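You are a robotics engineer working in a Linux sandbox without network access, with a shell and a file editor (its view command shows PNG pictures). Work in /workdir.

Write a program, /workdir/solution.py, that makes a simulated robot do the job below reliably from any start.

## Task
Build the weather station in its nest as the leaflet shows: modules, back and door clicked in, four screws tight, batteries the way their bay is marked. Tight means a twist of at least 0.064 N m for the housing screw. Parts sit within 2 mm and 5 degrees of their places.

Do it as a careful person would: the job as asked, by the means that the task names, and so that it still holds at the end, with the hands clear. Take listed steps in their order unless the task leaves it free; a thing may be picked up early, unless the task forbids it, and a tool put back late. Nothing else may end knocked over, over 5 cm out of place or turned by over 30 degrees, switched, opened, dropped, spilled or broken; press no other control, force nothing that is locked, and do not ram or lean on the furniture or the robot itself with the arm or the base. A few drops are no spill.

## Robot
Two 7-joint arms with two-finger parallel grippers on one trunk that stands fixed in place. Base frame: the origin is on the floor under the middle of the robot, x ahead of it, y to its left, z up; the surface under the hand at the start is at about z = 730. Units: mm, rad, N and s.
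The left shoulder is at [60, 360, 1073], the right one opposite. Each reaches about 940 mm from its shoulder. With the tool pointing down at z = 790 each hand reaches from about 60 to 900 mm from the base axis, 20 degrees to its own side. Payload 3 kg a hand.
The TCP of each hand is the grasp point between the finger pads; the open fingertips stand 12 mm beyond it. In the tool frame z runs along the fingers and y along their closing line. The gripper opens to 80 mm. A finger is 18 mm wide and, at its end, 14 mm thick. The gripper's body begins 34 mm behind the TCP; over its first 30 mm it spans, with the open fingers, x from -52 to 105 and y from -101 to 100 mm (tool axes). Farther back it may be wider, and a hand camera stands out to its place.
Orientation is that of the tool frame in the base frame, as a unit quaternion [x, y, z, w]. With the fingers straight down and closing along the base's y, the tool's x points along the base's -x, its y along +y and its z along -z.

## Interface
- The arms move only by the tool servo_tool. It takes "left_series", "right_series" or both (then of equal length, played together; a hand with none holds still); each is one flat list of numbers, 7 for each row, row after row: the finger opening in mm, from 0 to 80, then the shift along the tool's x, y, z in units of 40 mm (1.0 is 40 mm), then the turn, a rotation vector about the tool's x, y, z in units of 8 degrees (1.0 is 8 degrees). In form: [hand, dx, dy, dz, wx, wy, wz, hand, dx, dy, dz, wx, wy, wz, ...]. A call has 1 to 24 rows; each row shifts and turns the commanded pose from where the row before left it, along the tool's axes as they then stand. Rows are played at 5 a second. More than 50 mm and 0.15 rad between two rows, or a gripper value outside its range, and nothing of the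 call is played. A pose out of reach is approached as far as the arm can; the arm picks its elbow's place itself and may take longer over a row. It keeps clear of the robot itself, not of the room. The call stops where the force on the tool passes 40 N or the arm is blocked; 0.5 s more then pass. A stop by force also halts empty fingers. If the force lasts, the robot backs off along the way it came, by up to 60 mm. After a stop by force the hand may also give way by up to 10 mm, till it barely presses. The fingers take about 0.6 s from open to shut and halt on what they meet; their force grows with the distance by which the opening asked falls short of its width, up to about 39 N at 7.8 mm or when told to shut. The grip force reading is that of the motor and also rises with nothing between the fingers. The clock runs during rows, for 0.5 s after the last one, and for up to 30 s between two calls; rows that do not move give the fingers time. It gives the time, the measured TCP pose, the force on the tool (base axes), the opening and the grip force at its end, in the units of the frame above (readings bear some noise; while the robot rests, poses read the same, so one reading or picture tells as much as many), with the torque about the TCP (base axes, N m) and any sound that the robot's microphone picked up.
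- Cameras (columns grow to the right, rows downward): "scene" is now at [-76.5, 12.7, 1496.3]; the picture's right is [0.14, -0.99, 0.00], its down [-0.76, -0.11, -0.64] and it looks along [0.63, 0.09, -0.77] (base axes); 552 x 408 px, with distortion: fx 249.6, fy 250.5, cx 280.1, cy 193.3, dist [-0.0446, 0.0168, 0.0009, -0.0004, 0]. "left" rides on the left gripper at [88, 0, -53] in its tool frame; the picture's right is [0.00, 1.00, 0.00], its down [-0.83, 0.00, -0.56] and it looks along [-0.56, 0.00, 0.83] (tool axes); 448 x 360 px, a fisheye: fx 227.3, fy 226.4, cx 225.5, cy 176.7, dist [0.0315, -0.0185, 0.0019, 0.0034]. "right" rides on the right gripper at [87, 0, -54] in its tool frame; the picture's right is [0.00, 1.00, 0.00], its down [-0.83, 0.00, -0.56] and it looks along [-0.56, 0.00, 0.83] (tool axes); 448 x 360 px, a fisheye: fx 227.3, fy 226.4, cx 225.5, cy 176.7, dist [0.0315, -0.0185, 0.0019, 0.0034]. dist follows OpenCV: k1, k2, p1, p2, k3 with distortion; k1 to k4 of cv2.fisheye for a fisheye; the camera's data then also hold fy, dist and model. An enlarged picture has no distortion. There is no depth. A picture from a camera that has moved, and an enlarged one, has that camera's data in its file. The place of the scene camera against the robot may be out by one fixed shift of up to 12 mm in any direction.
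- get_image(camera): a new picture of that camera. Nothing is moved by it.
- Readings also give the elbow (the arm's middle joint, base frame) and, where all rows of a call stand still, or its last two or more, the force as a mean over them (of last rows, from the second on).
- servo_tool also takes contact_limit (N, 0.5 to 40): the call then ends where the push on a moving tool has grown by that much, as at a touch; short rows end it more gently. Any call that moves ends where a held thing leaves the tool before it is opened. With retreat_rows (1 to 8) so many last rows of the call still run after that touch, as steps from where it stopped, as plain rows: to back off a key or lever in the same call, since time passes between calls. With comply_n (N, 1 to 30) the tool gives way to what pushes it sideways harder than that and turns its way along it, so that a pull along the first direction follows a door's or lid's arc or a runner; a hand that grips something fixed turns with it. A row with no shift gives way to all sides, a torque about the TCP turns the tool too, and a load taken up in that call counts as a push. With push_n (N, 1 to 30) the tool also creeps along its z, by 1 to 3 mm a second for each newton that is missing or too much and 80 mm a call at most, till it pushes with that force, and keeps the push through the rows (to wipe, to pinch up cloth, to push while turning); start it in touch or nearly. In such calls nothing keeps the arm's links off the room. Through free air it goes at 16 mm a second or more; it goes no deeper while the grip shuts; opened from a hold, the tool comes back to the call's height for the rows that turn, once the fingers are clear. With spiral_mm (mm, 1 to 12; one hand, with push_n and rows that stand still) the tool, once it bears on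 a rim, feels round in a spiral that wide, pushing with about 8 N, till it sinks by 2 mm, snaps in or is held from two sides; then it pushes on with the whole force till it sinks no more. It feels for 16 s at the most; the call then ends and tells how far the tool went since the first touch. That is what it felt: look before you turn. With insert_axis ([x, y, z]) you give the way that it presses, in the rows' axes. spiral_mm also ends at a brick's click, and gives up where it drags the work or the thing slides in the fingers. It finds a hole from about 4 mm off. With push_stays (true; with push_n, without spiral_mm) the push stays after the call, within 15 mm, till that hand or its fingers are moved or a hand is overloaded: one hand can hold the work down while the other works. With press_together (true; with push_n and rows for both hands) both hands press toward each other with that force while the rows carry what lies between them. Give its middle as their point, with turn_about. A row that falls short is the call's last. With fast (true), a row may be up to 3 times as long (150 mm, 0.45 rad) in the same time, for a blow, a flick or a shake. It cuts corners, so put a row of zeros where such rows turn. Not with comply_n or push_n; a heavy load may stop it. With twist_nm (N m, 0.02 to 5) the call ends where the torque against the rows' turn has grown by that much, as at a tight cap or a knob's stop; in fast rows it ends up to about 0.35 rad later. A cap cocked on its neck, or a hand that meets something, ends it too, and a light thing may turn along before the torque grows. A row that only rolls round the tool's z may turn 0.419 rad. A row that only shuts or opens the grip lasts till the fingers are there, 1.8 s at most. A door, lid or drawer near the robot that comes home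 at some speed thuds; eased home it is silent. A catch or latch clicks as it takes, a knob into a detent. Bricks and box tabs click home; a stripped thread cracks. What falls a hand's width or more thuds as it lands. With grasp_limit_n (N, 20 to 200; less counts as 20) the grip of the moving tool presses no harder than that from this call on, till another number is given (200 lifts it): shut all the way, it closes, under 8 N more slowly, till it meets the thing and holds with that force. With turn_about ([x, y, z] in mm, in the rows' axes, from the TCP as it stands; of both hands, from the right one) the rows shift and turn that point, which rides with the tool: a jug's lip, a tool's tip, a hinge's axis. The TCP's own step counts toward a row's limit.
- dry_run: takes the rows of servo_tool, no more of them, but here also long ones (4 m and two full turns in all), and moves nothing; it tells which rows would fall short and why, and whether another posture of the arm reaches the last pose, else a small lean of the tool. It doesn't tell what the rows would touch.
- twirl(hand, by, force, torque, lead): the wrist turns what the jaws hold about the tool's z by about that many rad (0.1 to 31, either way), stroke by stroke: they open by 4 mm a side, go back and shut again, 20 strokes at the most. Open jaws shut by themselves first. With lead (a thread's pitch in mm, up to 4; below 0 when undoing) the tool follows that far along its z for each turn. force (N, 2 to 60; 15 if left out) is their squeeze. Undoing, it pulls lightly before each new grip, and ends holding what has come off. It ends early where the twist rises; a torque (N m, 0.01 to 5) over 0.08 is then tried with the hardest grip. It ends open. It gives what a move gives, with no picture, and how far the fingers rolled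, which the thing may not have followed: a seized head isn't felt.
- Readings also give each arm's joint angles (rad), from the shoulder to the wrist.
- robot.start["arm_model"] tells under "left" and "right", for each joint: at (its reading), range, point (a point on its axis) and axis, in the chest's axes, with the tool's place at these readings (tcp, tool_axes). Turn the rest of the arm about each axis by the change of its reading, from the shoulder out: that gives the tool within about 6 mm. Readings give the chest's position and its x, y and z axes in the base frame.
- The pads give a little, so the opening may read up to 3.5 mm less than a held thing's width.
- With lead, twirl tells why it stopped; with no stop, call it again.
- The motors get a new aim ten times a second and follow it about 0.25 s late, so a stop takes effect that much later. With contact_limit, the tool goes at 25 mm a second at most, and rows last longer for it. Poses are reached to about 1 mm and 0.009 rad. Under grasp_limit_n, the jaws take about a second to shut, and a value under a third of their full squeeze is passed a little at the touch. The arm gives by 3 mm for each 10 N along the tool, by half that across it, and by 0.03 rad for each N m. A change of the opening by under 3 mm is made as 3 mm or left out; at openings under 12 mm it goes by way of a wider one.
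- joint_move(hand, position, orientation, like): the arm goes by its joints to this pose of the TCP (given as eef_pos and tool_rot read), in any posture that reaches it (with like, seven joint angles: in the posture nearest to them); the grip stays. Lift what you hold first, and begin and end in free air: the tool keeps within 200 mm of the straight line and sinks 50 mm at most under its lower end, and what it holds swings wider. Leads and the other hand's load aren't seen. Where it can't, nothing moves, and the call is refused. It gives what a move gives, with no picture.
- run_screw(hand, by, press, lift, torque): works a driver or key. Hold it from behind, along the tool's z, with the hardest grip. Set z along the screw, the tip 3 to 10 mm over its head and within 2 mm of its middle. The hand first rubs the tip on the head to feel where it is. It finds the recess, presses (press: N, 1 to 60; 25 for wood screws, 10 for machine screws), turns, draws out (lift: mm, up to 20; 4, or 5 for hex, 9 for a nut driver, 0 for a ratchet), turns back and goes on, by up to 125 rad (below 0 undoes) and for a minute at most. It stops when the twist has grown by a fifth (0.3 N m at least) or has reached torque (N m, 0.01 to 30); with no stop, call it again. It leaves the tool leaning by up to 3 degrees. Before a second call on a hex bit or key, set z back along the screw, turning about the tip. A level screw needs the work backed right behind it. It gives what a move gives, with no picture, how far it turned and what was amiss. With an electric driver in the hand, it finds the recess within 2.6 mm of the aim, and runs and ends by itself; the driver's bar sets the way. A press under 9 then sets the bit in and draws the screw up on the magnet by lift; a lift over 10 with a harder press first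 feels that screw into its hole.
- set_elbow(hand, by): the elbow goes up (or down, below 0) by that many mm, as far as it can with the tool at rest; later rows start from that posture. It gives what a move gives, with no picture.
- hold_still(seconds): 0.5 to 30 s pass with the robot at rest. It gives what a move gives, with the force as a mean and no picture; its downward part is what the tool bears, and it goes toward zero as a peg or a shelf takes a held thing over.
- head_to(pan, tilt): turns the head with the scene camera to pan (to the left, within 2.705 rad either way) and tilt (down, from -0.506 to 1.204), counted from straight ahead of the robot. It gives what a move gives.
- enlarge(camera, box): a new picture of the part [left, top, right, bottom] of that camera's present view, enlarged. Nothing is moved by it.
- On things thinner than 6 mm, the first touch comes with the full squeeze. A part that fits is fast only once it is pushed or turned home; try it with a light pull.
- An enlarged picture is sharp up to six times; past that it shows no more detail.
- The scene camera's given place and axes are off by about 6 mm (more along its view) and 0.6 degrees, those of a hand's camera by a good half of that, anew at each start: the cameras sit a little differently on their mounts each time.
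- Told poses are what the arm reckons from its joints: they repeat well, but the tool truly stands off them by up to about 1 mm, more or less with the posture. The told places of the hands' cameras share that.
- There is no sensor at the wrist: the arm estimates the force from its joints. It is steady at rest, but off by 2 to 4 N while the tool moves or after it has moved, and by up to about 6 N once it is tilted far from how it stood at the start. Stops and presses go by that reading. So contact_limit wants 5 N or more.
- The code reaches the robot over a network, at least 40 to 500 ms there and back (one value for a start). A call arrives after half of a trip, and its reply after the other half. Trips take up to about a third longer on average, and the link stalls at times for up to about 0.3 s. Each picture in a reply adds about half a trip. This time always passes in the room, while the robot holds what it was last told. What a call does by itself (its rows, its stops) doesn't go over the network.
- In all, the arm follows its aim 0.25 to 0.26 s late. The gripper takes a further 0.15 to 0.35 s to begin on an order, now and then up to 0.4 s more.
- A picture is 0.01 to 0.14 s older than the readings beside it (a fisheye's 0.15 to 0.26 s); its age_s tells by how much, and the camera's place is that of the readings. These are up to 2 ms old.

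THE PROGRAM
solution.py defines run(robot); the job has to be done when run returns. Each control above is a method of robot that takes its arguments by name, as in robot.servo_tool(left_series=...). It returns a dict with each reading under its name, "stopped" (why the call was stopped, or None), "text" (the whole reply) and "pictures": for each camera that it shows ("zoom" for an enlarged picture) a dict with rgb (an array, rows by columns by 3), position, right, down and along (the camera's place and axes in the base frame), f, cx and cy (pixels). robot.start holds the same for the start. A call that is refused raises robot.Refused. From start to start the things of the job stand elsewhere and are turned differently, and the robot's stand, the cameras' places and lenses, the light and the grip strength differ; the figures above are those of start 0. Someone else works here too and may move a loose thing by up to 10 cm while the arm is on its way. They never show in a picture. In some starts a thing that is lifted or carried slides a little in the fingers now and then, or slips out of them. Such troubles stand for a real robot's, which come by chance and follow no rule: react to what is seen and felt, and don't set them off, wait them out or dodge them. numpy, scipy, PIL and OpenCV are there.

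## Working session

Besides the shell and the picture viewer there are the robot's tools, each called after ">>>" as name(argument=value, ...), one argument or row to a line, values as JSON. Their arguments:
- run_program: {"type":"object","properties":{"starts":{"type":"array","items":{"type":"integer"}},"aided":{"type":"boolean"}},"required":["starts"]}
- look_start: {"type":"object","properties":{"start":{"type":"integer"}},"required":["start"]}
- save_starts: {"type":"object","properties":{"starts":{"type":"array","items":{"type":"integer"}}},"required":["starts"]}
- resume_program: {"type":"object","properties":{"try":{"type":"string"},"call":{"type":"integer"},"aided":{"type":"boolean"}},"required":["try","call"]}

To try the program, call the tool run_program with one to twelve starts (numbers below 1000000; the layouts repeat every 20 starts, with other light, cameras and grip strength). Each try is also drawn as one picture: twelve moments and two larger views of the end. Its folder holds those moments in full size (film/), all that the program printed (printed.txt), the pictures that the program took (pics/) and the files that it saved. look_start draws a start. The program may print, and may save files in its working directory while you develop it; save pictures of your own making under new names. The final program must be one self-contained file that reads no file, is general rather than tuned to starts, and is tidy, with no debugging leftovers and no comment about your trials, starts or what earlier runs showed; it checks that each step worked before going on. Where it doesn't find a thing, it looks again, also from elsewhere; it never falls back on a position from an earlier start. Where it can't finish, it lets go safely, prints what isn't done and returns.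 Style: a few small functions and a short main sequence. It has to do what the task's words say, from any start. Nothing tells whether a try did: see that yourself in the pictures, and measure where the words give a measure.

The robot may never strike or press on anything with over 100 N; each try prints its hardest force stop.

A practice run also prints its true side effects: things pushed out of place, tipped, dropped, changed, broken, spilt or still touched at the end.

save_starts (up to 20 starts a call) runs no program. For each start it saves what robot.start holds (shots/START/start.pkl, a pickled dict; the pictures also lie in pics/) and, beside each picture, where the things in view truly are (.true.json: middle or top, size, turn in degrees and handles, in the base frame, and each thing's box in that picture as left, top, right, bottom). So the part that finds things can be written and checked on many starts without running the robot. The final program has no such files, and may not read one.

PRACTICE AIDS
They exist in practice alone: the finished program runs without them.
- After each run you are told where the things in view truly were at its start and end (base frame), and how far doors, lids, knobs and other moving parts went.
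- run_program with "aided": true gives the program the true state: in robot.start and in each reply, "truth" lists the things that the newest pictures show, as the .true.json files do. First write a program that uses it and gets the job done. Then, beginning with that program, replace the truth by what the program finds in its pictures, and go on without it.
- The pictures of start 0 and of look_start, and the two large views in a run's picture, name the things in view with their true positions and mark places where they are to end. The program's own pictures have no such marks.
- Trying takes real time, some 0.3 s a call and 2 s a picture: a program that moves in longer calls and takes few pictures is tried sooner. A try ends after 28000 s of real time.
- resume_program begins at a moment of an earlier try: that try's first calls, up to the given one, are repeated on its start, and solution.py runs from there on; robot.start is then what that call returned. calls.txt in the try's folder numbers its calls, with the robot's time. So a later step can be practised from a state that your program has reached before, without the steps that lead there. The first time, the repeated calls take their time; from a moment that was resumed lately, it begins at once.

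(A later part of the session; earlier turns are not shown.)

View /workdir/dev/m.png

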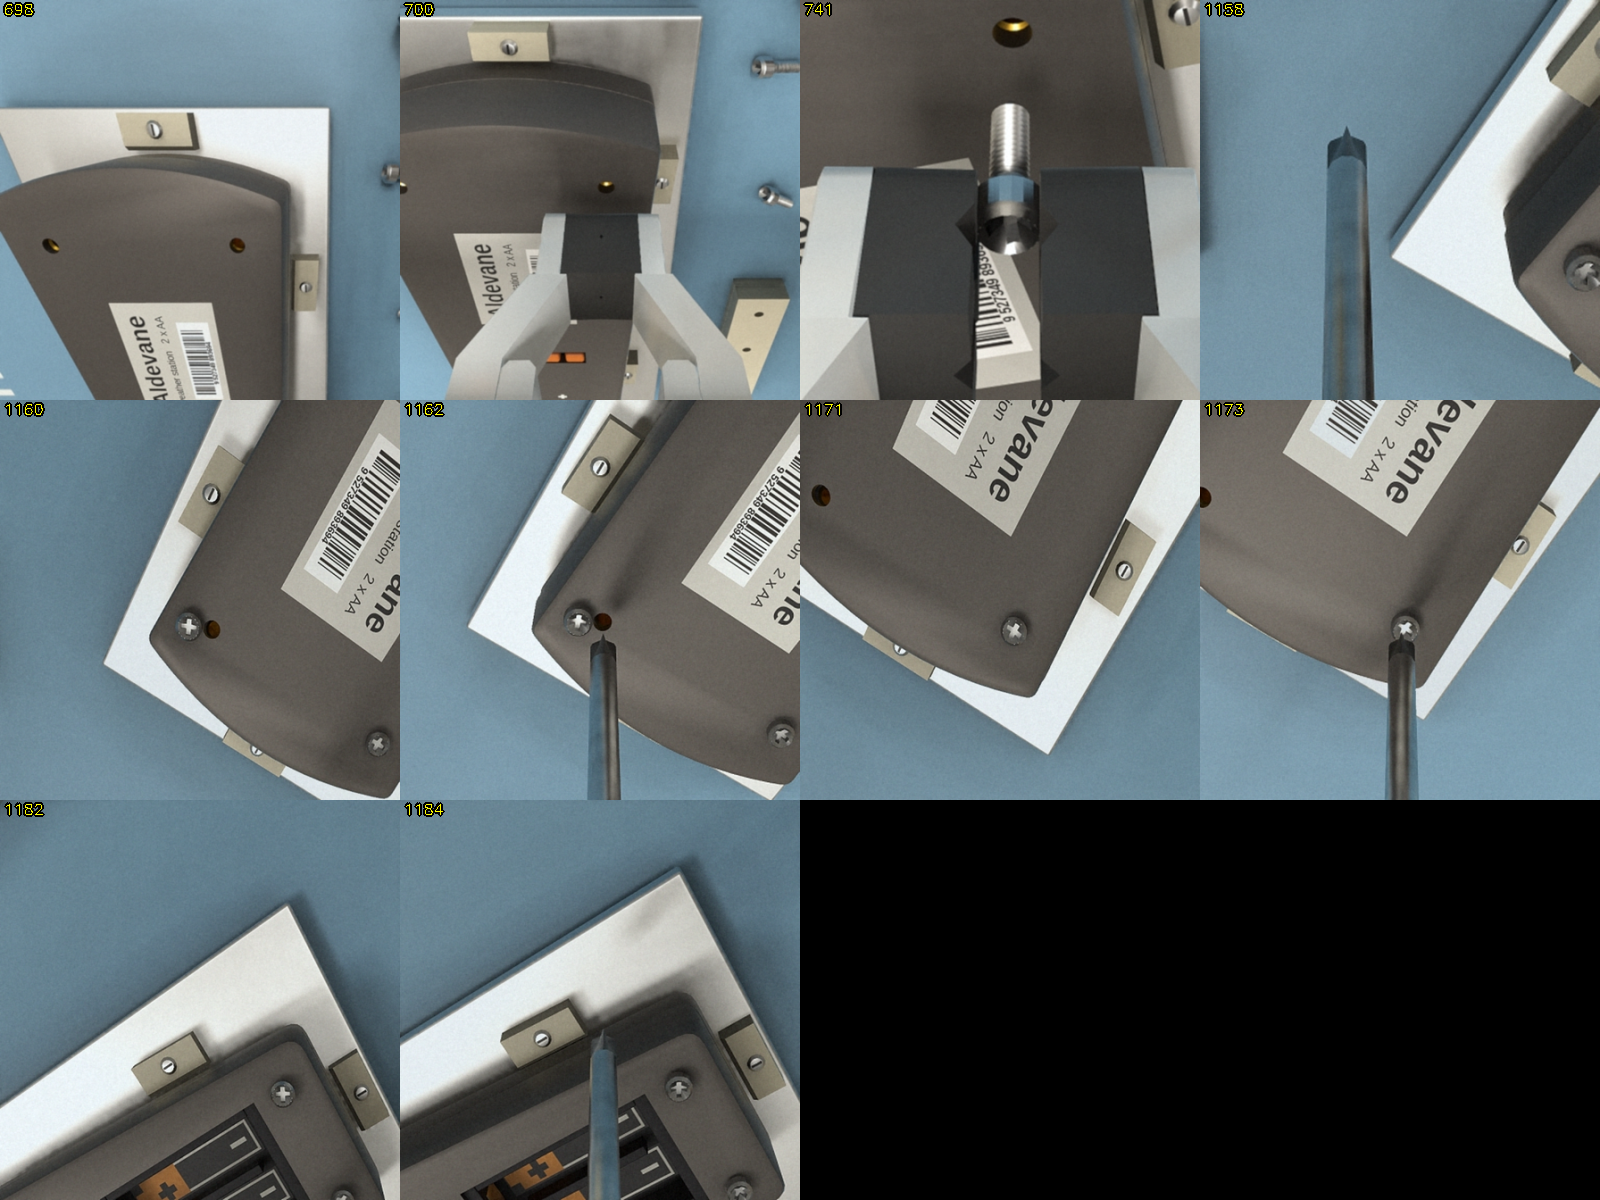

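```bash
cd /workdir && wc -l src/*.py && cat src/e_robot.py src/f_find.py
```

```text
   73 src/a_poses.py
   99 src/b_shapes.py
  323 src/c_vision.py
  108 src/d_parts.py
  304 src/e_robot.py
  220 src/f_find.py
  360 src/g_handle.py
  192 src/h_job.py
 1679 total
# ------------------------------------------------- the robot

TIP = 12.0
TABLE = 730.0
MAT = TABLE + 8
CLEAR = TABLE + 63


def camera_of(picture):
    camera = at(*picture["position"])
    camera[:3, :3] = Rotation.from_matrix(np.c_[picture["right"], picture["down"], picture["along"]]).as_matrix()
    return camera


class Camera:
    """carrier gives the told pose of what the camera rides on.

    Told poses are put right by a correction in the camera's frame, and a shift that the carrier shares."""

    def __init__(self, robot, name, carrier):
        self.robot, self.name, self.carrier = robot, name, carrier
        self.lens = robot.get_image(camera=name)["pictures"][name]
        self.mount = inv(carrier()) @ camera_of(self.lens)
        self.shift, self.correction = np.eye(4), np.eye(4)
        self.gain = balance(self.lens["rgb"])

    def look(self, points, margin):
        """An enlarged view of these points, and of margin mm round them."""
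        seen = apply(inv(self.shift @ self.carrier() @ self.mount @ self.correction), np.atleast_2d(points))
        distance = norm(seen, axis=1, keepdims=True)
        if self.lens.get("model") == "fisheye":
            rays = seen[:, :2] / norm(seen[:, :2], axis=1, keepdims=True) * np.arccos(seen[:, 2:] / distance)
        else:
            rays = seen[:, :2] / seen[:, 2:]
        centre, size = np.array([self.lens["cx"], self.lens["cy"]]), np.array(self.lens["rgb"].shape[1::-1])
        low = np.clip(centre + self.lens["f"] * (rays - margin / distance).min(0), 0, size - 40)
        high = np.clip(centre + self.lens["f"] * (rays + margin / distance).max(0), low + 40, size)
        picture = self.robot.enlarge(camera=self.name, box=[int(v) for v in (*low, *high)])["pictures"]["zoom"]
        return View(tones(balanced(picture["rgb"], self.gain)), self.shift @ camera_of(picture) @ self.correction,
                    picture["f"], (picture["cx"], picture["cy"]))


@dataclass
class Load:
    """A held part, and its pose in the tool frame: now, and as it was gripped."""
    part: Part
    grip: Grip
    pose: np.ndarray
    gripped: np.ndarray = None

    @property
    def slip(self):
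        """Where the fingertips ought to be on the part, seen from where they are."""
        return at(z=-TIP) @ self.pose @ self.grip.tips

    def corners(self):
        return apply(self.pose, corners_of(self.part.shape))


class Arm:
    def __init__(self, cell, name, side):
        self.cell, self.name, self.side = cell, name, side
        self.shoulder = np.array([60, 360 * side, 1073])
        self.camera = Camera(cell.robot, name, self.told_pose)
        self.jaws, self.load, self.posture = min(self.width, 80), None, None

    def reading(self, name):
        return self.cell.reply[f"{self.name}_{name}"]

    def told_pose(self):
        pose = at(*self.reading("eef_pos"))
        pose[:3, :3] = Rotation.from_quat(self.reading("tool_rot")).as_matrix()
        return pose

    @property
    def pose(self):
        return self.camera.shift @ self.told_pose()

    @property
    def width(self):
        return self.reading("opening")

    @property
    def other(self):
        return self.cell.arms[self.side > 0]

    @property
    def wound_up(self):
        """Whether the shoulder's joints have drifted far from the posture that they first had at home."""
        return bool(self.posture) and abs(self.reading("joint angles")[2] - self.posture[2]) > 0.6

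    @property
    def wrist(self):
        """How far the wrist is turned from the middle of its range, counted as a yaw."""
        return self.side * (np.degrees(self.reading("joint angles")[6]) + 45)

    def bearing(self, tool):
        dx, dy, _ = tool[:3, 3] - self.shoulder
        return np.degrees(np.arctan2(dy, dx))

    def easy_yaw(self, tool):
        """The yaw in the middle of the wrist's range, with the tool at this place."""
        return self.bearing(tool) - 45 * self.side

    def twist(self, tool):
        return abs(wrap(yaw_of(tool) - self.easy_yaw(tool)))

    def stretch(self, tool):
        """How far the arm's wrist is from its shoulder."""
        wrist = apply(tool, [0, 0, -207]) - self.shoulder
        along = wrist @ tool[:3, 2]
        return np.hypot(along, norm(wrist - along * tool[:3, 2]) - 88)

    def outline(self):
        """Corners of the fingertips, then points round the gripper's body."""
        body = rect(104, 202) + rect(104, 70) + rect(50, 60, 80)
        return np.vstack([prism("", rect(18, self.jaws + 28), TIP).corners, prism("", body, -34).corners])

    def reaches(self, tool, margin=0):
        """Whether the tool gets there, clear of the mat, the walls, and the leaflet and tall boxes behind the mat."""
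        x, y, z = (apply(tool, self.outline()) - (*self.cell.station[:2, 3], TABLE)).T
        room = np.minimum(195 + 0.78 * z, 212 + np.maximum(y + 405, 0)) - margin
        return 220 < self.stretch(tool) < 712 and (x < room).all() and abs(y + 40).max() < 650 and z[4:].min() > 16

    def within_reach(self, tool):
        """That pose, moved toward the middle of the arm's room till the tool gets there."""
        inward = np.r_[(430, 250 * self.side) - tool[:2, 3], 0]
        nearer = [at(*inward * share) @ tool for share in np.linspace(0, 1, 100)]
        return next((tool for tool in nearer if self.reaches(tool, 15)), nearer[-1])

    def overhang(self, tool):
        """How far the hand, turned like this, and its load hang below the TCP."""
        corners = np.vstack([self.outline(), self.load.corners()]) if self.load else self.outline()
        return -(corners @ tool[2, :3]).min()

    def clear_height(self, tool):
        return CLEAR + self.overhang(tool)

    def over(self, tool):
        """That pose, raised to the height at which hand and load clear the work."""
        return at(z=self.clear_height(tool) - tool[2, 3]) @ tool

    def play(self, rows, **options):
        series = [float(value) for row in rows for value in (self.jaws, *row)]
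        return self.cell.call("servo_tool", **{self.name + "_series": series}, **options)

    def move(self, *goals, unwind=False):
        """Goes through these poses in straight lines; with unwind, to the last one the wrist's easy way round."""
        def station(pose, yaw_near):
            lean, yaw = lean_and_yaw(pose @ DOWN)
            return np.r_[pose[:3, 3], lean[:2], wrap(yaw, yaw_near)]

        path = [station(self.pose, self.easy_yaw(self.pose) + self.wrist)]
        for goal in goals:
            end = station(goal, path[-1][5])
            if unwind and abs(end[5] - self.easy_yaw(goal)) > 186:
                end = station(goal, self.easy_yaw(goal))
            way = end - path[-1]
            rows = int(max(norm(way[:3]) / 45, (norm(way[3:5]) + abs(way[5])) / 8.3)) + 1
            path += list(np.linspace(path[-1], end, rows + 1)[1:])
        poses = [at(*p[:3]) @ turn(*p[3:5]) @ turn(z=p[5]) @ DOWN for p in path]
        steps = [inv(a) @ b for a, b in zip(poses, poses[1:])]
        rows = [np.r_[step[:3, 3] / 40, rotvec(step) / 8] for step in steps] + [np.zeros(6)] * min(len(steps), 3)
        options = dict(contact_limit=30) if self.cell.wary else {}
        for k in range(0, len(rows), 24):
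            if stopped := self.play(rows[k:k + 24], **options)["stopped"]:
                self.cell.wary |= "force" in stopped
                raise Trouble(f"the {self.name} hand was stopped: {stopped}")

    def is_at(self, goal):
        error = inv(goal) @ self.pose
        return norm(error[:3, 3]) < 4 and norm(rotvec(error)) < 2

    def go(self, *goals, unwind=False):
        """Moves, and makes sure that the hand arrives."""
        self.move(*goals, unwind=unwind)
        for _ in range(4):
            if not self.is_at(goals[-1]):
                self.move(goals[-1])
        if not self.is_at(goals[-1]):
            raise Trouble(f"the {self.name} hand fell short of its aim")

    def rise(self):
        if (missing := self.clear_height(self.pose) - self.pose[2, 3]) > 5:
            self.go(at(z=missing) @ self.pose)

    def in_the_open(self, tool):
        """That pose, moved away from what stands behind the work, and with a load also from the bench's edge."""
        x = tool[0, 3] - self.cell.station[0, 3]
        return at(x=np.clip(x, -100 if self.load else None, 95) - x) @ tool

    def fly(self, goal):
        """Goes to a pose over the top of the work; far moves and turns are made in the open."""
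        self.rise()
        start, level = self.pose, max(self.clear_height(self.pose), self.clear_height(goal), goal[2, 3])
        path = [at(z=max(level - start[2, 3], 0)) @ start, at(z=level - goal[2, 3]) @ goal, goal]
        if norm(rotvec(inv(start) @ goal)) > 10 or norm((goal - start)[:2, 3]) > 80 or self.twist(goal) > 150:
            path[1:2] = map(self.in_the_open, path)
        self.go(*[b for a, b in zip([start] + path, path) if not np.allclose(a, b)] or [goal], unwind=True)

    def travel(self, goal):
        if not self.other.load:
            self.other.park()
        self.fly(goal)

    def park(self):
        """Takes the hand out of the way, a load not beyond the mat, and unwinds the shoulder there."""
        home = self.in_the_open(hand_at((380, (330 if self.load else 520) * self.side, 950), -30 * self.side))
        if not self.is_at(home):
            self.fly(home)
        self.posture = self.posture or list(self.reading("joint angles"))
        if self.wound_up:
            with contextlib.suppress(self.cell.robot.Refused):
                self.cell.call("joint_move", hand=self.name, position=self.reading("eef_pos"),
                               orientation=self.reading("tool_rot"), like=self.posture)

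    def lower(self, goal, start, up=UP):
        """Goes in short steps from start mm before the goal to it; gives how far before it the hand was held up."""
        self.go(at(*up * start) @ goal)
        for height in np.linspace(start, 0, int(start / 3.5) + 2)[1:]:
            self.move(at(*up * height) @ goal)
            left = (self.pose - goal)[:3, 3] @ up
            if left > height + 2:
                break
        if left > height + 1:
            self.move(at(*up * (left - height)) @ self.pose)
        return left

    def press(self):
        """Pushes harder by steps till a catch clicks, easing off whatever would drag the work sideways."""
        start = self.pose
        for options in [dict(push_n=force) for force in (8, 14, 20, 25, 30, 30)] + [{}, {}]:
            if not self.cell.clicked:
                force = np.array(self.reading("contact_force"))
                dx, dy, _ = ((start - self.pose)[:3, 3] + 0.15 * force) @ start[:3, :3]
                self.play([np.array([dx, dy, 0 if options else 1.2, 0, 0, 0]) / 40] + [np.zeros(6)] * 5, **options)

    def roll(self, angle, step):
        rows = int(abs(angle) / step) + 1
        self.play([np.array([0, 0, 0, 0, 0, angle / rows / 8])] * rows)

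    def grip(self, jaws):
        self.jaws = jaws
        self.play([np.zeros(6)])

    def holds(self):
        return bool(self.load) and self.width > 0.6

    def close_on(self, part, grip, pose):
        """Shuts the fingers, which centre the part and square it up, and notes how it then lies in them."""
        self.grip(0)
        slip = Load(part, grip, inv(self.pose) @ pose).slip
        held = at(slip[0, 3], 0, slip[2, 3] + TIP) @ turn(y=rotvec(slip)[1]) @ inv(grip.tips)
        self.load = Load(part, grip, held, held)
        if not max(0.75 * grip.width - 1, 0.6) < self.width < grip.opening - 6:
            self.release()
            raise Trouble(f"the {part.name} was not gripped")

    def release(self):
        self.load = None
        self.grip(min(self.width + 10, 80))

    def look(self, points, margin):
        view = self.camera.look(points, margin)
        view.hide(fingers(self.width), self.pose)
        return view

    def check_load(self, *details):
        """Measures how the part really lies in the fingers, looking closely at these points of it.

        Tells whether that is known; of a tiny part, which shows little, the grip itself tells enough."""
        load, shape = self.load, self.load.part.shape
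        if not self.holds():
            raise Trouble(f"the {load.part.name} has slipped out")
        views = [self.look(apply(self.pose @ load.pose, points), 12) for points in (corners_of(shape), *details)]
        for view in views:
            view.camera = self.camera.mount @ self.camera.correction
        slides = [at(), at(z=5), at(z=10), turn(x=2), turn(x=-2), turn(y=4), turn(y=-4), turn(y=12), turn(y=-12)]
        guesses = [load.gripped] + [slide @ load.pose for slide in slides if not is_tiny(shape)]
        pose, quality = best_fit(views, shape, guesses, np.array([0.4, 0.2, 1.2, 0.4, 2, 0.6]))
        if clear := quality > (0.5 if is_tiny(shape) else 0.35):
            load.pose = pose
        return clear or is_tiny(shape)


class Cell:
    """The robot, and what it knows of the workplace."""

    def __init__(self, robot):
        self.robot, self.clicked, self.wary, self.placing = robot, False, False, None
        self.station = self.nest = at(570, 0, TABLE + 15)
        self.seated, self.blocked, self.last_seen, self.first_taken = [], [], {}, {}
        self.call("head_to", pan=0, tilt=0.8)
        self.head = Camera(robot, "scene", at)
        self.arms = [Arm(self, "left", 1), Arm(self, "right", -1)]

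    def call(self, tool, **arguments):
        self.reply = getattr(self.robot, tool)(**arguments)
        self.clicked |= "snap" in self.reply["text"]
        return self.reply

    def park(self):
        for arm in sorted(self.arms, key=lambda arm: -arm.pose[2, 3]):
            arm.park()
# ------------------------------------------------- finding things

def square(middle, half):
    return np.array([(*corner, 0) for corner in rect(2 * half, 2 * half)]) + middle


def middle_of(shape, pose):
    return apply(pose, extent(shape)[0])


def in_nest(cell, points, margin=0):
    return (abs(apply(inv(cell.station), points)[..., :2]) < (50 + margin, 125 + margin)).all(-1)


def hover(arm, point, yaw, extra=0.0, aside=np.eye(4)):
    """Brings the hand over a point, or as near to that as it gets."""
    tool = hand_at((*point[:2], 0), yaw) @ aside
    arm.travel(arm.within_reach(at(z=arm.clear_height(tool) + extra) @ tool))


def feel_level(arm, station):
    """How much higher than expected the shut fingers meet the nest's plate."""
    tool = hand_at(apply(station, (-48, 40, TIP + 1.3)), 0)
    arm.grip(0)
    arm.travel(at(z=50) @ tool)
    excess = arm.lower(at(z=-6) @ tool, 15) - 6
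    arm.rise()
    return excess


def spot_station(cell):
    cell.park()
    view = cell.head.look(square(cell.station[:3, 3], 330), 0)
    return best_match(view, NEST, [cell.station @ turn(z=yaw) for yaw in range(-40, 41, 4)], 220)


def get_bearings(cell):
    """Finds the station, and corrects each camera and hand so that all of them have it at the same place."""
    seen = cell.station = spot_station(cell)
    for arm in cell.arms:
        arm.grip(60)
        hover(arm, cell.station[:3, 3], 0, 130)
        view = arm.look(apply(cell.station, corners_of(NEST)), 50)
        rough = best_match(view, NEST, [cell.station @ turn(z=yaw) for yaw in range(-6, 7, 2)], 60)
        views = [view for yaw in (0, -90, -180) for view in close_views(arm, FRONT, rough, yaw * arm.side)]
        correction, station = calibrate(views, rough)
        if fit(views, FRONT, station, np.ones(6))[1] < 0.5:
            raise Trouble("the station is not seen clearly")
        if arm is cell.arms[0]:
            cell.station = cell.nest = station
        excess = feel_level(arm, station) * UP
        arm.camera.correction = arm.camera.correction @ at(*excess @ views[0].camera[:3, :3]) @ correction
        arm.camera.shift = at(*(cell.station - station)[:3, 3] - excess) @ arm.camera.shift
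    cell.head.shift = at(*(cell.station - seen)[:3, 3]) @ cell.head.shift


@dataclass
class Sighting:
    """What is seen of a part, where, and how sure that is."""
    shape: list
    pose: np.ndarray
    score: float = 0.0

    @property
    def middle(self):
        return middle_of(self.shape, self.pose)


def likeliest(sightings, count):
    """The best of these that lie apart."""
    best = []
    for new in sorted(sightings, key=lambda sighting: -sighting.score):
        if len(best) < count and all(norm((new.middle - old.middle)[:2]) > 8 for old in best):
            best.append(new)
    return best


def leeway(shape):
    """How far a guess at a loose thing may be out. A tiny one shows too little to tell its height and slant."""
    return np.array([4, 4, 0.1, 0.3, 0.3, 8] if is_tiny(shape) else [4, 4, 3, 3, 3, 6])


def sightings(cell, view, part, spots, reach, fallen):
    """Where round the spots the view seems to show a loose part of this kind.

    One that may have fallen may lie any way up, and on the station."""
    view = copy.deepcopy(view)
    view.hide(FLOOR, at(*cell.station[:3, 3]))
    for other, pose in cell.seated:
        if other is part:
            view.hide(part.shape, cell.station @ pose)
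    for name, other in cell.last_seen.items():
        if name != part.name:
            view.hide(other.shape, other.pose)
    rests, places = part.rests or resting(part.shape, 0), [(*spot[:2], MAT) for spot in spots]
    if fallen:
        rests = rests + resting(part.shape, *part.tumbles)
        places += [(x, y, z + dz) for x, y, z in places if in_nest(cell, (x, y, z), reach) for dz in (14, 28, 42)]
    else:
        view.image[view.draw(NEST, cell.station)[0] == 0] = np.nan
    found = []
    for shape, rest in rests:
        yaws = range(0, 360, 4 if is_long(shape) else 10)
        matches = [Sighting(shape, pose, score) for place in places for score, pose in
                   search(view, shape, [at(*place) @ turn(z=yaw) @ rest for yaw in yaws], reach)]
        for seen in likeliest(matches, 25):
            on_station = fallen and in_nest(cell, seen.middle, 10) and part is not door
            seen.score *= 0.8 if on_station and not is_tiny(shape) else aloneness(view, shape, seen.pose)
            found += [seen] * (shape is not RACKED or not on_station)
    if fallen and part is door:
        traces = trace(view, DOOR, [cell.station @ at(z=35) @ turn(z=yaw) for yaw in range(0, 180, 4)], 115)
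        on_back = [Sighting(DOOR, pose, score) for score, pose in traces if in_nest(cell, pose[:3, 3], -12)]
        found += likeliest(on_back, 4)
    found = sorted(found, key=lambda seen: -seen.score)[:12]
    for seen in found:
        seen.score *= np.sqrt(fit([view], seen.shape, seen.pose, np.array([3, 3, 3, 4, 4, 6]), (3, 2, 1.2, 0.8))[1])
    return found


def likely_spots(cell, part, fallen):
    """Where the part was last, then where the head's camera seems to show it, then all over the bench.

    That camera hardly shows a tiny part, which is first looked for in front of the station."""
    if part.name in cell.last_seen:
        yield cell.last_seen[part.name].middle
        del cell.last_seen[part.name]
    tiles = [apply(cell.station, (x, y, -7)) for y in (0, -220, 220, -440, 440) for x in (-110, 110)]
    if is_tiny(part.shape):
        yield tiles[0]
    cell.park()
    views = [cell.head.look(square(tile, 115 + extent(part.shape)[1]), 0) for tile in tiles]
    found = [seen for view, tile in zip(views, tiles) for seen in sightings(cell, view, part, [tile], 115, fallen)]
    yield from [seen.middle for seen in likeliest(found, 3)] + tiles


def close_views(arm, shape, pose, yaw):
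    """Two views of a thing, or of each end of a long one, with the hand turned as it will work there."""
    corners, middle = corners_of(shape), extent(shape)[0]
    length = np.eye(3)[np.ptp(corners, axis=0).argmax()] * (np.ptp(corners, axis=0).max() / 2 - 25)
    views = []
    for spot in apply(pose, [middle - length, middle + length] if is_long(shape) else [middle]):
        for extra, aside in ((20, at(-55, 25)), (0, at())):
            hover(arm, spot, yaw, extra, aside)
            views.append(arm.look(spot, 48))
    return views


def varied(shape, pose, moves):
    pivot = at(*middle_of(shape, pose))
    return [pivot @ move @ inv(pivot) @ pose for move in moves]


def identify(views, guess, eye):
    """Checks in close views what was seen from the eye; it may lie higher or lower, and aslant unless it is tiny."""
    shape, middle = guess.shape, guess.middle
    sight = (middle - eye) / (middle - eye)[2]
    tilts = [(0, 0)] if is_tiny(shape) else [(0, 0), (14, 0), (-14, 0), (0, 14), (0, -14)]
    moves = [at(*dz * sight) @ turn(*tilt) for tilt in tilts for dz in (0, -8, 8, 4, -4)]
    pose, quality = best_fit(views, shape, varied(shape, guess.pose, moves), leeway(shape))
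    if is_tiny(shape):
        alone = np.mean([aloneness(view, shape, pose) for view in views])
        return Sighting(shape, pose, 1.7 * quality * alone + min(guess.score, 0.3) / 2)
    moves = [at(), at(4), at(-4), at(0, 4), at(0, -4), turn(z=12), turn(z=-12)]
    for _ in range(2):
        pose = best_fit(views, shape, varied(shape, pose, moves), leeway(shape))[0]
    return Sighting(shape, pose, agreement(views, shape, pose))


def is_real(cell, seen):
    """Whether a sighting is sure enough, and lies on the bench or the nest and not in them.

    Little else passes for a long thing, so less is asked of that."""
    corners = apply(seen.pose, corners_of(seen.shape))
    ground = np.where(in_nest(cell, corners), cell.station[2, 3], TABLE)
    return seen.score > (0.33 if is_long(seen.shape) else 0.5) and (corners[:, 2] > ground - 4).all()


def look_round(cell, part, spot, fallen, thorough):
    """The part if it lies near this spot, and views of what lies round it."""
    arm = min(cell.arms, key=lambda arm: norm(spot - arm.shoulder))
    aside = -70 * arm.side * thorough
    hover(arm, spot, arm.bearing(at(*spot)) + aside, 90)
    wide = arm.look(square(spot, 115 + extent(part.shape)[1]), 0)
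    guesses = [cell.last_seen[part.name]] if part.name in cell.last_seen else []
    guesses += sightings(cell, wide, part, patch(spot, 80, 80).reshape(-1, 3), 42, fallen)
    least, count = (0.04, 5) if thorough else (0.08, 3)
    for guess in likeliest([guess for guess in guesses if guess.score > least], count):
        views = close_views(arm, guess.shape, guess.pose, arm.bearing(at(*guess.middle)) + aside)
        rivals = [identify(views, rival, wide.camera[:3, 3]) for rival in guesses
                  if norm((rival.middle - guess.middle)[:2]) < 12]
        if sure := [seen for seen in rivals if is_real(cell, seen)]:
            seen = max(sure, key=lambda seen: seen.score + 0.06 * seen.pose[2, 2] * (not is_tiny(seen.shape)))
            cell.last_seen[part.name] = Sighting(seen.shape, seen.pose)
            for view in [wide, *views]:
                view.hide(seen.shape, seen.pose)
            return seen, [wide, *views]


def find(cell, part):
    """Searches the bench; a second search is made from another side, and follows up fainter signs."""
    for thorough in (False, True):
        fallen = thorough or part.name in cell.first_taken
        for spot in likely_spots(cell, part, fallen):
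            if found := look_round(cell, part, spot, fallen, thorough):
                return found
    raise Lost(f"no {part.name} is to be found")


def locate(arm, seat, yaw):
    """Measures the seat's base from where the hand will work; gives the seat's pose."""
    cell, base = arm.cell, seat.base
    guess = cell.station @ base.pose
    shape, pose = (base.shape, guess) if is_long(seat.part.shape) else (seat.part.shape, guess @ seat.pose)
    views = close_views(arm, shape, pose, yaw)
    pose, quality = fit(views, base.shape, guess, np.array([3, 3, 1.5, 0.2, 0.2, 1]))
    if quality < 0.3:
        cell.station = spot_station(cell)
        raise Trouble("the station is not where it was")
    cell.station = pose @ inv(base.pose)
    return pose @ seat.pose
```

```bash
cd /workdir && cat src/g_handle.py
```

```text
# ------------------------------------------------- handling things

@dataclass
class Way:
    """A way to pick a part up; placer is the arm that will then fit it, if it needn't be shifted first."""
    part: Part
    shape: list
    pose: np.ndarray
    grip: Grip
    arm: Arm
    pitch: float
    placer: Arm = None

    @property
    def tool(self):
        tips = self.pose @ self.grip.tips
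        corner = 9 * abs(np.sin(np.radians(self.pitch)))
        return at(z=corner) @ hand_at(tips[:3, 3], yaw_of(tips)) @ turn(y=self.pitch) @ at(z=-TIP)

    @property
    def last_grip(self):
        return self.grip if self.grip.role == "fit" else self.part.grips[0]


def placing_tool(arm, part, held, goal):
    """The tool's pose that brings a part held like this to the goal, the easiest way round."""
    turns = (0, 180) if part.spin <= 180 else (0,)
    return min((goal @ turn(z=yaw) @ inv(held) for yaw in turns), key=arm.twist)


def planned_tool(arm, way, goal):
    return placing_tool(arm, way.part, at(z=TIP) @ inv(way.last_grip.tips), goal)


def shifting_grips(seen):
    """Grips from above all round a part, whichever way it lies, in which both pads meet it where it is widest."""
    corners = apply(seen.pose, corners_of(seen.shape))
    heading = np.degrees(np.arctan2(seen.pose[1, 0], seen.pose[0, 0]))
    for yaw in range(0, 360, 10):
        frame = hand_at((*seen.middle[:2], corners[:, 2].min() + 1), heading + yaw)
        x, y, z = apply(inv(frame), corners).T
        sides = x[y < y.min() + 0.5], x[y > y.max() - 0.5]
        for along in np.linspace(-1, 1, 7) * (0.3 * np.ptp(x) + 4):
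            if np.ptp(y) < 70 and all(side.min() - 6.5 < along < side.max() + 6.5 for side in sides):
                tips = frame @ at(along, (y.min() + y.max()) / 2)
                yield Grip("shift", inv(seen.pose) @ tips, 0, np.ptp(y) + 9, max(np.ptp(z) / 2, 1.5))


def ways_to_take(cell, part, seen, goal, margin=0):
    grips = [(grip, spin) for grip in part.grips for spin in range(0, 360, part.spin)]
    for (grip, spin), arm in itertools.product(grips + [(grip, 0) for grip in shifting_grips(seen)], cell.arms):
        pose = seen.pose @ turn(z=spin)
        upright = -(pose @ grip.tips)[2, 2]
        ways = (Way(part, seen.shape, pose, grip, arm, pitch) for pitch in (0, 10, -10, 20, -20, 30, -30))
        if way := upright > 0.9 and next((way for way in ways if arm.reaches(way.tool, margin)), None):
            placer, least = {"fit": (arm, 0.99), "pass": (arm.other, 0.96)}.get(grip.role, (None, 2))
            if upright > least and not way.pitch and placer.reaches(planned_tool(placer, way, goal)):
                way.placer = placer
            yield way


def ways_far_back(cell, part, seen, goal):
    """Ways to a part between the things that stand behind the mat: the bench must be bare under the hand."""
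    cell.park()
    view = cell.head.look(square(seen.middle, 180), 0)
    view.hide(seen.shape, seen.pose)
    for way in ways_to_take(cell, part, seen, goal, -80):
        under = np.vstack([square((x, y, TABLE), 12) for x, y, _ in apply(way.tool, way.arm.outline())])
        behind = under[under[:, 0] > cell.station[0, 3] + 190]
        if not len(behind) or share_of([view], behind, "wood") == 1:
            yield way


def finger_room(way, height):
    """Points in the room that the open fingers need at this height over their tips; they thicken upward."""
    offsets = way.grip.opening / 2 + np.linspace(-1, 15 + 0.56 * height, 9)
    return apply(way.tool, [(x, y, TIP - height) for x in range(-10, 11, 5) for y in np.r_[offsets, -offsets]])


def crowding(way, views):
    """The share of the room for the fingers that other things take up."""
    cell, tips = way.arm.cell, finger_room(way, 0)
    knuckles = np.vstack([finger_room(way, height) for height in (8, 16, 24, 32)])
    bottom = apply(way.pose, corners_of(way.shape))[:, 2].min()
    for name, other in cell.last_seen.items():
        points = apply(inv(other.pose), knuckles)
        inside = [((points > solid.corners.min(0)) & (points < solid.corners.max(0))).all(1) for solid in other.shape]
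        if name != way.part.name and np.any(inside):
            return 0.5
    low = [colour for colour, top in (("wood", 0), ("mat", MAT), ("cream", MAT + 10)) if top < bottom + 4]
    return 1 - share_of(views, tips, *low) + (bottom < MAT + 4) * in_nest(cell, tips, 6).mean()


def effort(way, views, goals):
    """Lower for ways that lead straight to the goals, with room for the fingers and an easy wrist."""
    tool, placer, cell = way.tool, way.placer, way.arm.cell
    failures = sum((tool[:3, 1] @ other[:3, 1]) ** 4 for other in cell.blocked if norm((tool - other)[:3, 3]) < 15)
    crowded = crowding(way, views)
    cost = (min(10 * np.sqrt(crowded), 4.5) + 10 * crowded + 3 * failures + abs(way.pitch) / 20
            + (way.arm.twist(tool) / 180) ** 4)
    if not placer:
        off_middle = norm((apply(tool, (0, 0, TIP)) - middle_of(way.shape, way.pose))[:2])
        return cost + 2 + way.arm.stretch(tool) / 1000 + way.grip.opening / 100 + off_middle / 25
    ends = [planned_tool(placer, way, goal) for goal in goals]
    return (cost + (placer.twist(ends[0]) / 180) ** 4 + max(map(placer.stretch, [tool, *ends])) / 1000
            + 0.5 * np.mean([not placer.reaches(end) for end in ends]))


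def choose(cell, part, goals):
    """Finds a part and a way to bring it to the first goal; if it lies badly, it is moved elsewhere first.

    Where the fingers have no room, it is drawn away from the station's side, or from within it to its middle."""
    for _ in range(4):
        seen, views = find(cell, part)
        ways = list(ways_to_take(cell, part, seen, goals[0]))
        failures = sum(norm(tool[:2, 3] - seen.middle[:2]) < extent(seen.shape)[1] + 10 for tool in cell.blocked)
        if in_nest(cell, seen.middle, 40) and seen.shape is not RACKED and (failures > 2 or not ways):
            across = apply(inv(cell.station), seen.middle)[0]
            drag(cell, seen.middle, cell.station[:3, 0] * (-across if abs(across) < 25 else 45 * np.sign(across)))
            continue
        if not (ways := ways or list(ways_far_back(cell, part, seen, goals[0]))):
            raise Lost(f"the {part.name} lies where no hand can take it")
        way = min(ways, key=lambda way: effort(way, views, goals))
        if way.placer and not in_nest(cell, seen.middle):
            return way
        spots = free_spots(cell, part, seen.pose)
        take(way)
        lay_aside(way.arm, spots)
    raise Trouble(f"the {part.name} can't be brought to lie well")


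def drag(cell, middle, shift):
    """Sets the shut fingers on the part that has its middle there, and draws it along."""
    arm = min(cell.arms, key=lambda arm: norm(middle - arm.shoulder))
    tool = hand_at(middle + TIP * UP, arm.easy_yaw(at(*middle)))
    arm.grip(0)
    arm.travel(arm.over(tool))
    arm.lower(tool, 25)
    arm.play([np.r_[shift @ tool[:3, :3] / 40 / 20, 0, 0, 0]] * 20, push_n=6)
    arm.rise()
    cell.blocked.clear()


def take(way):
    """Measures the part anew from where the hand will grip it, and lifts it."""
    arm, part = way.arm, way.part
    arm.grip(way.grip.opening)
    views = close_views(arm, way.shape, way.pose, yaw_of(way.tool))
    before = middle_of(way.shape, way.pose)
    way.pose, quality = fit(views, way.shape, way.pose, leeway(way.shape) * 0.6)
    if quality < 0.25 or norm(middle_of(way.shape, way.pose) - before) > 6:
        raise Trouble(f"the {part.name} is no longer where it was")
    arm.travel(arm.over(way.tool))
    arm.cell.blocked.append(way.tool)
    height = np.ptp(apply(way.pose, corners_of(part.shape))[:, 2])
    if arm.lower(way.tool, max(height + 10, 32)) > way.grip.slack or norm(arm.reading("contact_force")[:2]) > 10:
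        raise Trouble(f"the fingers have no room at the {part.name}")
    arm.close_on(part, way.grip, way.pose)
    arm.cell.blocked.pop()
    arm.cell.first_taken.setdefault(part.name, way)
    arm.rise()
    arm.check_load()


def free_spots(cell, part, pose=None):
    """Spots of bare mat, each with the room that there is round it."""
    cell.park()
    view = cell.head.look(apply(cell.station, [(x, y, -7) for x in (-190, 150) for y in (-420, 420)]), 60)
    if pose is not None:
        view.hide(part.shape, pose)
    rings = [prism("", disc(radius), 0).corners for radius in np.arange(3, extent(part.shape)[1] + 45, 3)]
    spots = [apply(cell.station, (x, y, -7)) for x in range(-150, 101, 25) for y in range(-375, 376, 25)]
    return [(spot, np.cumprod([share_of([view], spot + ring, "mat") for ring in rings]).mean()) for spot in spots]


def set_down(arm, spots):
    """Lays the load on the freest spot that both hands reach."""
    def tool_at(spot):
        tool = hand_at(spot, arm.easy_yaw(at(*spot))) @ turn(y=np.clip(-rotvec(arm.load.slip)[1], -18, 18))
        return at(z=arm.overhang(tool)) @ tool

    def cost(choice):
        stretch = max(hand.stretch(tool_at(choice[0])) for hand in arm.cell.arms)
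        return -choice[1] + max(stretch - 600, 0) / 10000 + (stretch > 690)

    lay(arm, tool_at(min(spots, key=cost)[0]))


def lay(arm, tool):
    """Lowers the load till it lies, about where the tool has this pose, and lets go."""
    arm.travel(arm.over(tool))
    arm.lower(at(z=-1) @ tool, 14)
    let_go(arm)
    arm.rise()


def let_go(arm):
    arm.cell.last_seen[arm.load.part.name] = Sighting(arm.load.part.shape, arm.pose @ arm.load.pose)
    arm.release()


def hand_over(giver, grip):
    """The hand with the grip for passing is held level; the other one meets it from above, or from across."""
    taker, part = giver.other, giver.load.part
    level_arm, level_grip = (taker, grip) if grip.role == "pass" else (giver, giver.load.grip)
    level = turn(x=-90 * level_arm.side) @ hand_at((0, 0, 0), -90 * level_arm.side)
    meeting = at(giver.cell.station[0, 3] - 100, 0, 930) @ level @ inv(level_grip.tips)
    giver.travel(meeting @ inv(giver.load.pose))
    giver.move(meeting @ inv(giver.load.pose))
    pose = giver.pose @ giver.load.pose
    tool = pose @ grip.tips @ at(z=-TIP)
    taker.grip(grip.opening)
    taker.travel(tool @ at(z=-60))
    try:
        if taker.lower(tool, 20, -tool[:3, 2]) > grip.slack:
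            raise Trouble(f"the fingers have no room at the {part.name}")
        taker.close_on(part, grip, pose)
        giver.release()
    finally:
        empty = giver if taker.load else taker
        empty.go(empty.pose @ at(x=8))
        empty.go(empty.pose @ at(z=-60))
        empty.park()


def fetch(way):
    take(way)
    if way.placer is not way.arm:
        hand_over(way.arm, way.last_grip)


def put_back(arm):
    """Lays the load down where it lay at first."""
    way = arm.cell.first_taken[arm.load.part.name]
    if arm.wound_up:
        arm.park()
    arm.check_load()
    if (arm.load.grip.role, way.grip.role) == ("fit", "pass"):
        hand_over(arm, way.grip)
        arm = arm.other
    tool = way.pose @ inv(arm.load.pose)
    if arm.load.grip.role == "shift":
        tool = hand_at((*tool[:2, 3], MAT + arm.overhang(DOWN)), yaw_of(tool))
    lay(arm, tool)


def lay_aside(arm, spots=None):
    """Long things go back where they came from, small ones onto a free spot."""
    if is_long(arm.load.part.shape) and arm.cell.first_taken[arm.load.part.name].placer:
        put_back(arm)
    else:
        set_down(arm, spots or free_spots(arm.cell, arm.load.part))


def bring_over(arm, goal):
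    """Carries the load over its goal; gives the tool's pose that puts it there.

    The load is checked askew, so that the edges of the housing aren't taken for its own; the door, which has
    the back's colour, in front of the station."""
    part = arm.load.part
    tool = at(x=-75 * (part is door)) @ placing_tool(arm, part, arm.load.pose, goal)
    arm.travel(arm.over(min((tool @ turn(z=yaw) for yaw in (-15, 15)), key=arm.twist)))
    clear = arm.check_load()
    slip = arm.load.slip
    if not clear or abs(slip[0, 3]) > 5 or abs(slip[2, 3]) > 3 or norm(rotvec(slip)) > 7:
        raise Trouble(f"the {part.name} has slid in the fingers")
    tool = placing_tool(arm, part, arm.load.pose, goal)
    arm.go(arm.over(tool))
    return tool


@dataclass
class Placing:
    """The hand that has been down at a seat with its part, its yaw there, and the strokes made on a screw."""
    arm: Arm
    yaw: float
    strokes: int = 0


def insert(arm, goal):
    """Lowers the load into its seat; where it is held up, it is lifted and aimed anew."""
    part, cell = arm.load.part, arm.cell
    cell.clicked = False
    for aside in [(0, 0)] * 2 + disc(0.8)[::6] + disc(1.6)[2::4]:
        tool = at(*aside, part.stop - 1.5) @ bring_over(arm, goal)
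        cell.placing = Placing(arm, yaw_of(tool))
        if arm.lower(tool, 16) - 1.5 < part.slack or cell.clicked:
            return
    raise Trouble(f"the {part.name} does not go in")


def slant_in(arm, goal):
    """Lowers a battery plus end first, and slides that end up to the wall so that the other one clears the rim."""
    insert(arm, goal @ at(z=-2.2) @ turn(x=7))
    arm.move(at(*goal[:3, 2] * 4.8) @ arm.pose)


def lift_out(cell, goal):
    """Grips a battery by its minus end, which hangs on the bay's rim; from there it can't be pressed home."""
    tips = [hand_at(apply(goal, (0, 0, -19)) + 11 * UP, yaw) for yaw in (-90, 90)]
    arm = min(cell.arms, key=lambda arm: arm.stretch(tips[0]))
    tips, pose = min(tips, key=arm.twist), at(z=7) @ goal @ turn(x=17)
    arm.grip(64)
    arm.travel(arm.over(tips))
    arm.lower(tips @ at(z=-TIP), 20)
    arm.close_on(battery, Grip("shift", inv(pose) @ tips, 0, 64), pose)


def click_home(arm, seat, goal):
    """Presses a part home with the shut fingers; tells whether it clicked."""
    tips = goal @ inv(seat.pose) @ seat.press
    tool = min((tips @ turn(z=yaw) @ at(z=-TIP) for yaw in (0, 180)), key=arm.twist)
    arm.rise()
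    arm.grip(0)
    arm.travel(arm.over(tool))
    if arm.lower(tool, 16) > 8 and seat.part is battery:
        arm.rise()
        lift_out(arm.cell, goal)
    else:
        arm.press()
    return arm.cell.clicked


def thread(placing, goal):
    """Turns a screw most of the way in with the fingers, three quarters of a turn at a time."""
    arm, tool = placing.arm, hand_at(goal[:3, 3] + (14.5 + TIP) * UP, placing.yaw)
    if norm((arm.pose - tool)[:3, 3]) > 10:
        arm.grip(16)
        arm.travel(arm.over(tool))
        arm.lower(tool, 14)
    while placing.strokes < 6:
        arm.roll(arm.wrist - 135, 23)
        arm.go(hand_at(tool[:3, 3], yaw_of(arm.pose)))
        arm.grip(0)
        if not 4.5 < arm.width < 9:
            return False
        placing.strokes += 1
        arm.roll(270, 15)
        arm.release()
    return True


def settle(placing, part, goal):
    """Tells whether a part without a catch is seen to lie in its seat, and square.

    A panel that hangs on the seat's rim can't be gripped there, so it is drawn toward the seat, and downhill."""
    arm, shape = placing.arm, part.shape
    for _ in range(6):
        arm.rise()
        arm.grip(50)
        views = close_views(arm, shape, goal, placing.yaw)
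        guesses = [goal] + [goal @ at(*aside, 3) for aside in disc(4)[::6]]
        pose = best_fit(views, shape, guesses, np.array([2, 2, 1.5, 1, 1, 2]), enough=1)[0]
        offsets = apply(pose, corners_of(shape)) - apply(goal, corners_of(shape))
        seen, aside, slope = agreement(views, shape, pose) > 0.35, offsets.mean(0)[:2], pose[:2, 2]
        seated = norm(aside) < 2.7 and offsets[:, 2].max() < 3.6
        if seated or not seen or part not in (glass, backlight):
            return seen and seated
        drag(arm.cell, middle_of(shape, pose), np.r_[2.5 * slope / (norm(slope) + 0.01) - aside, 0])
    return False
```

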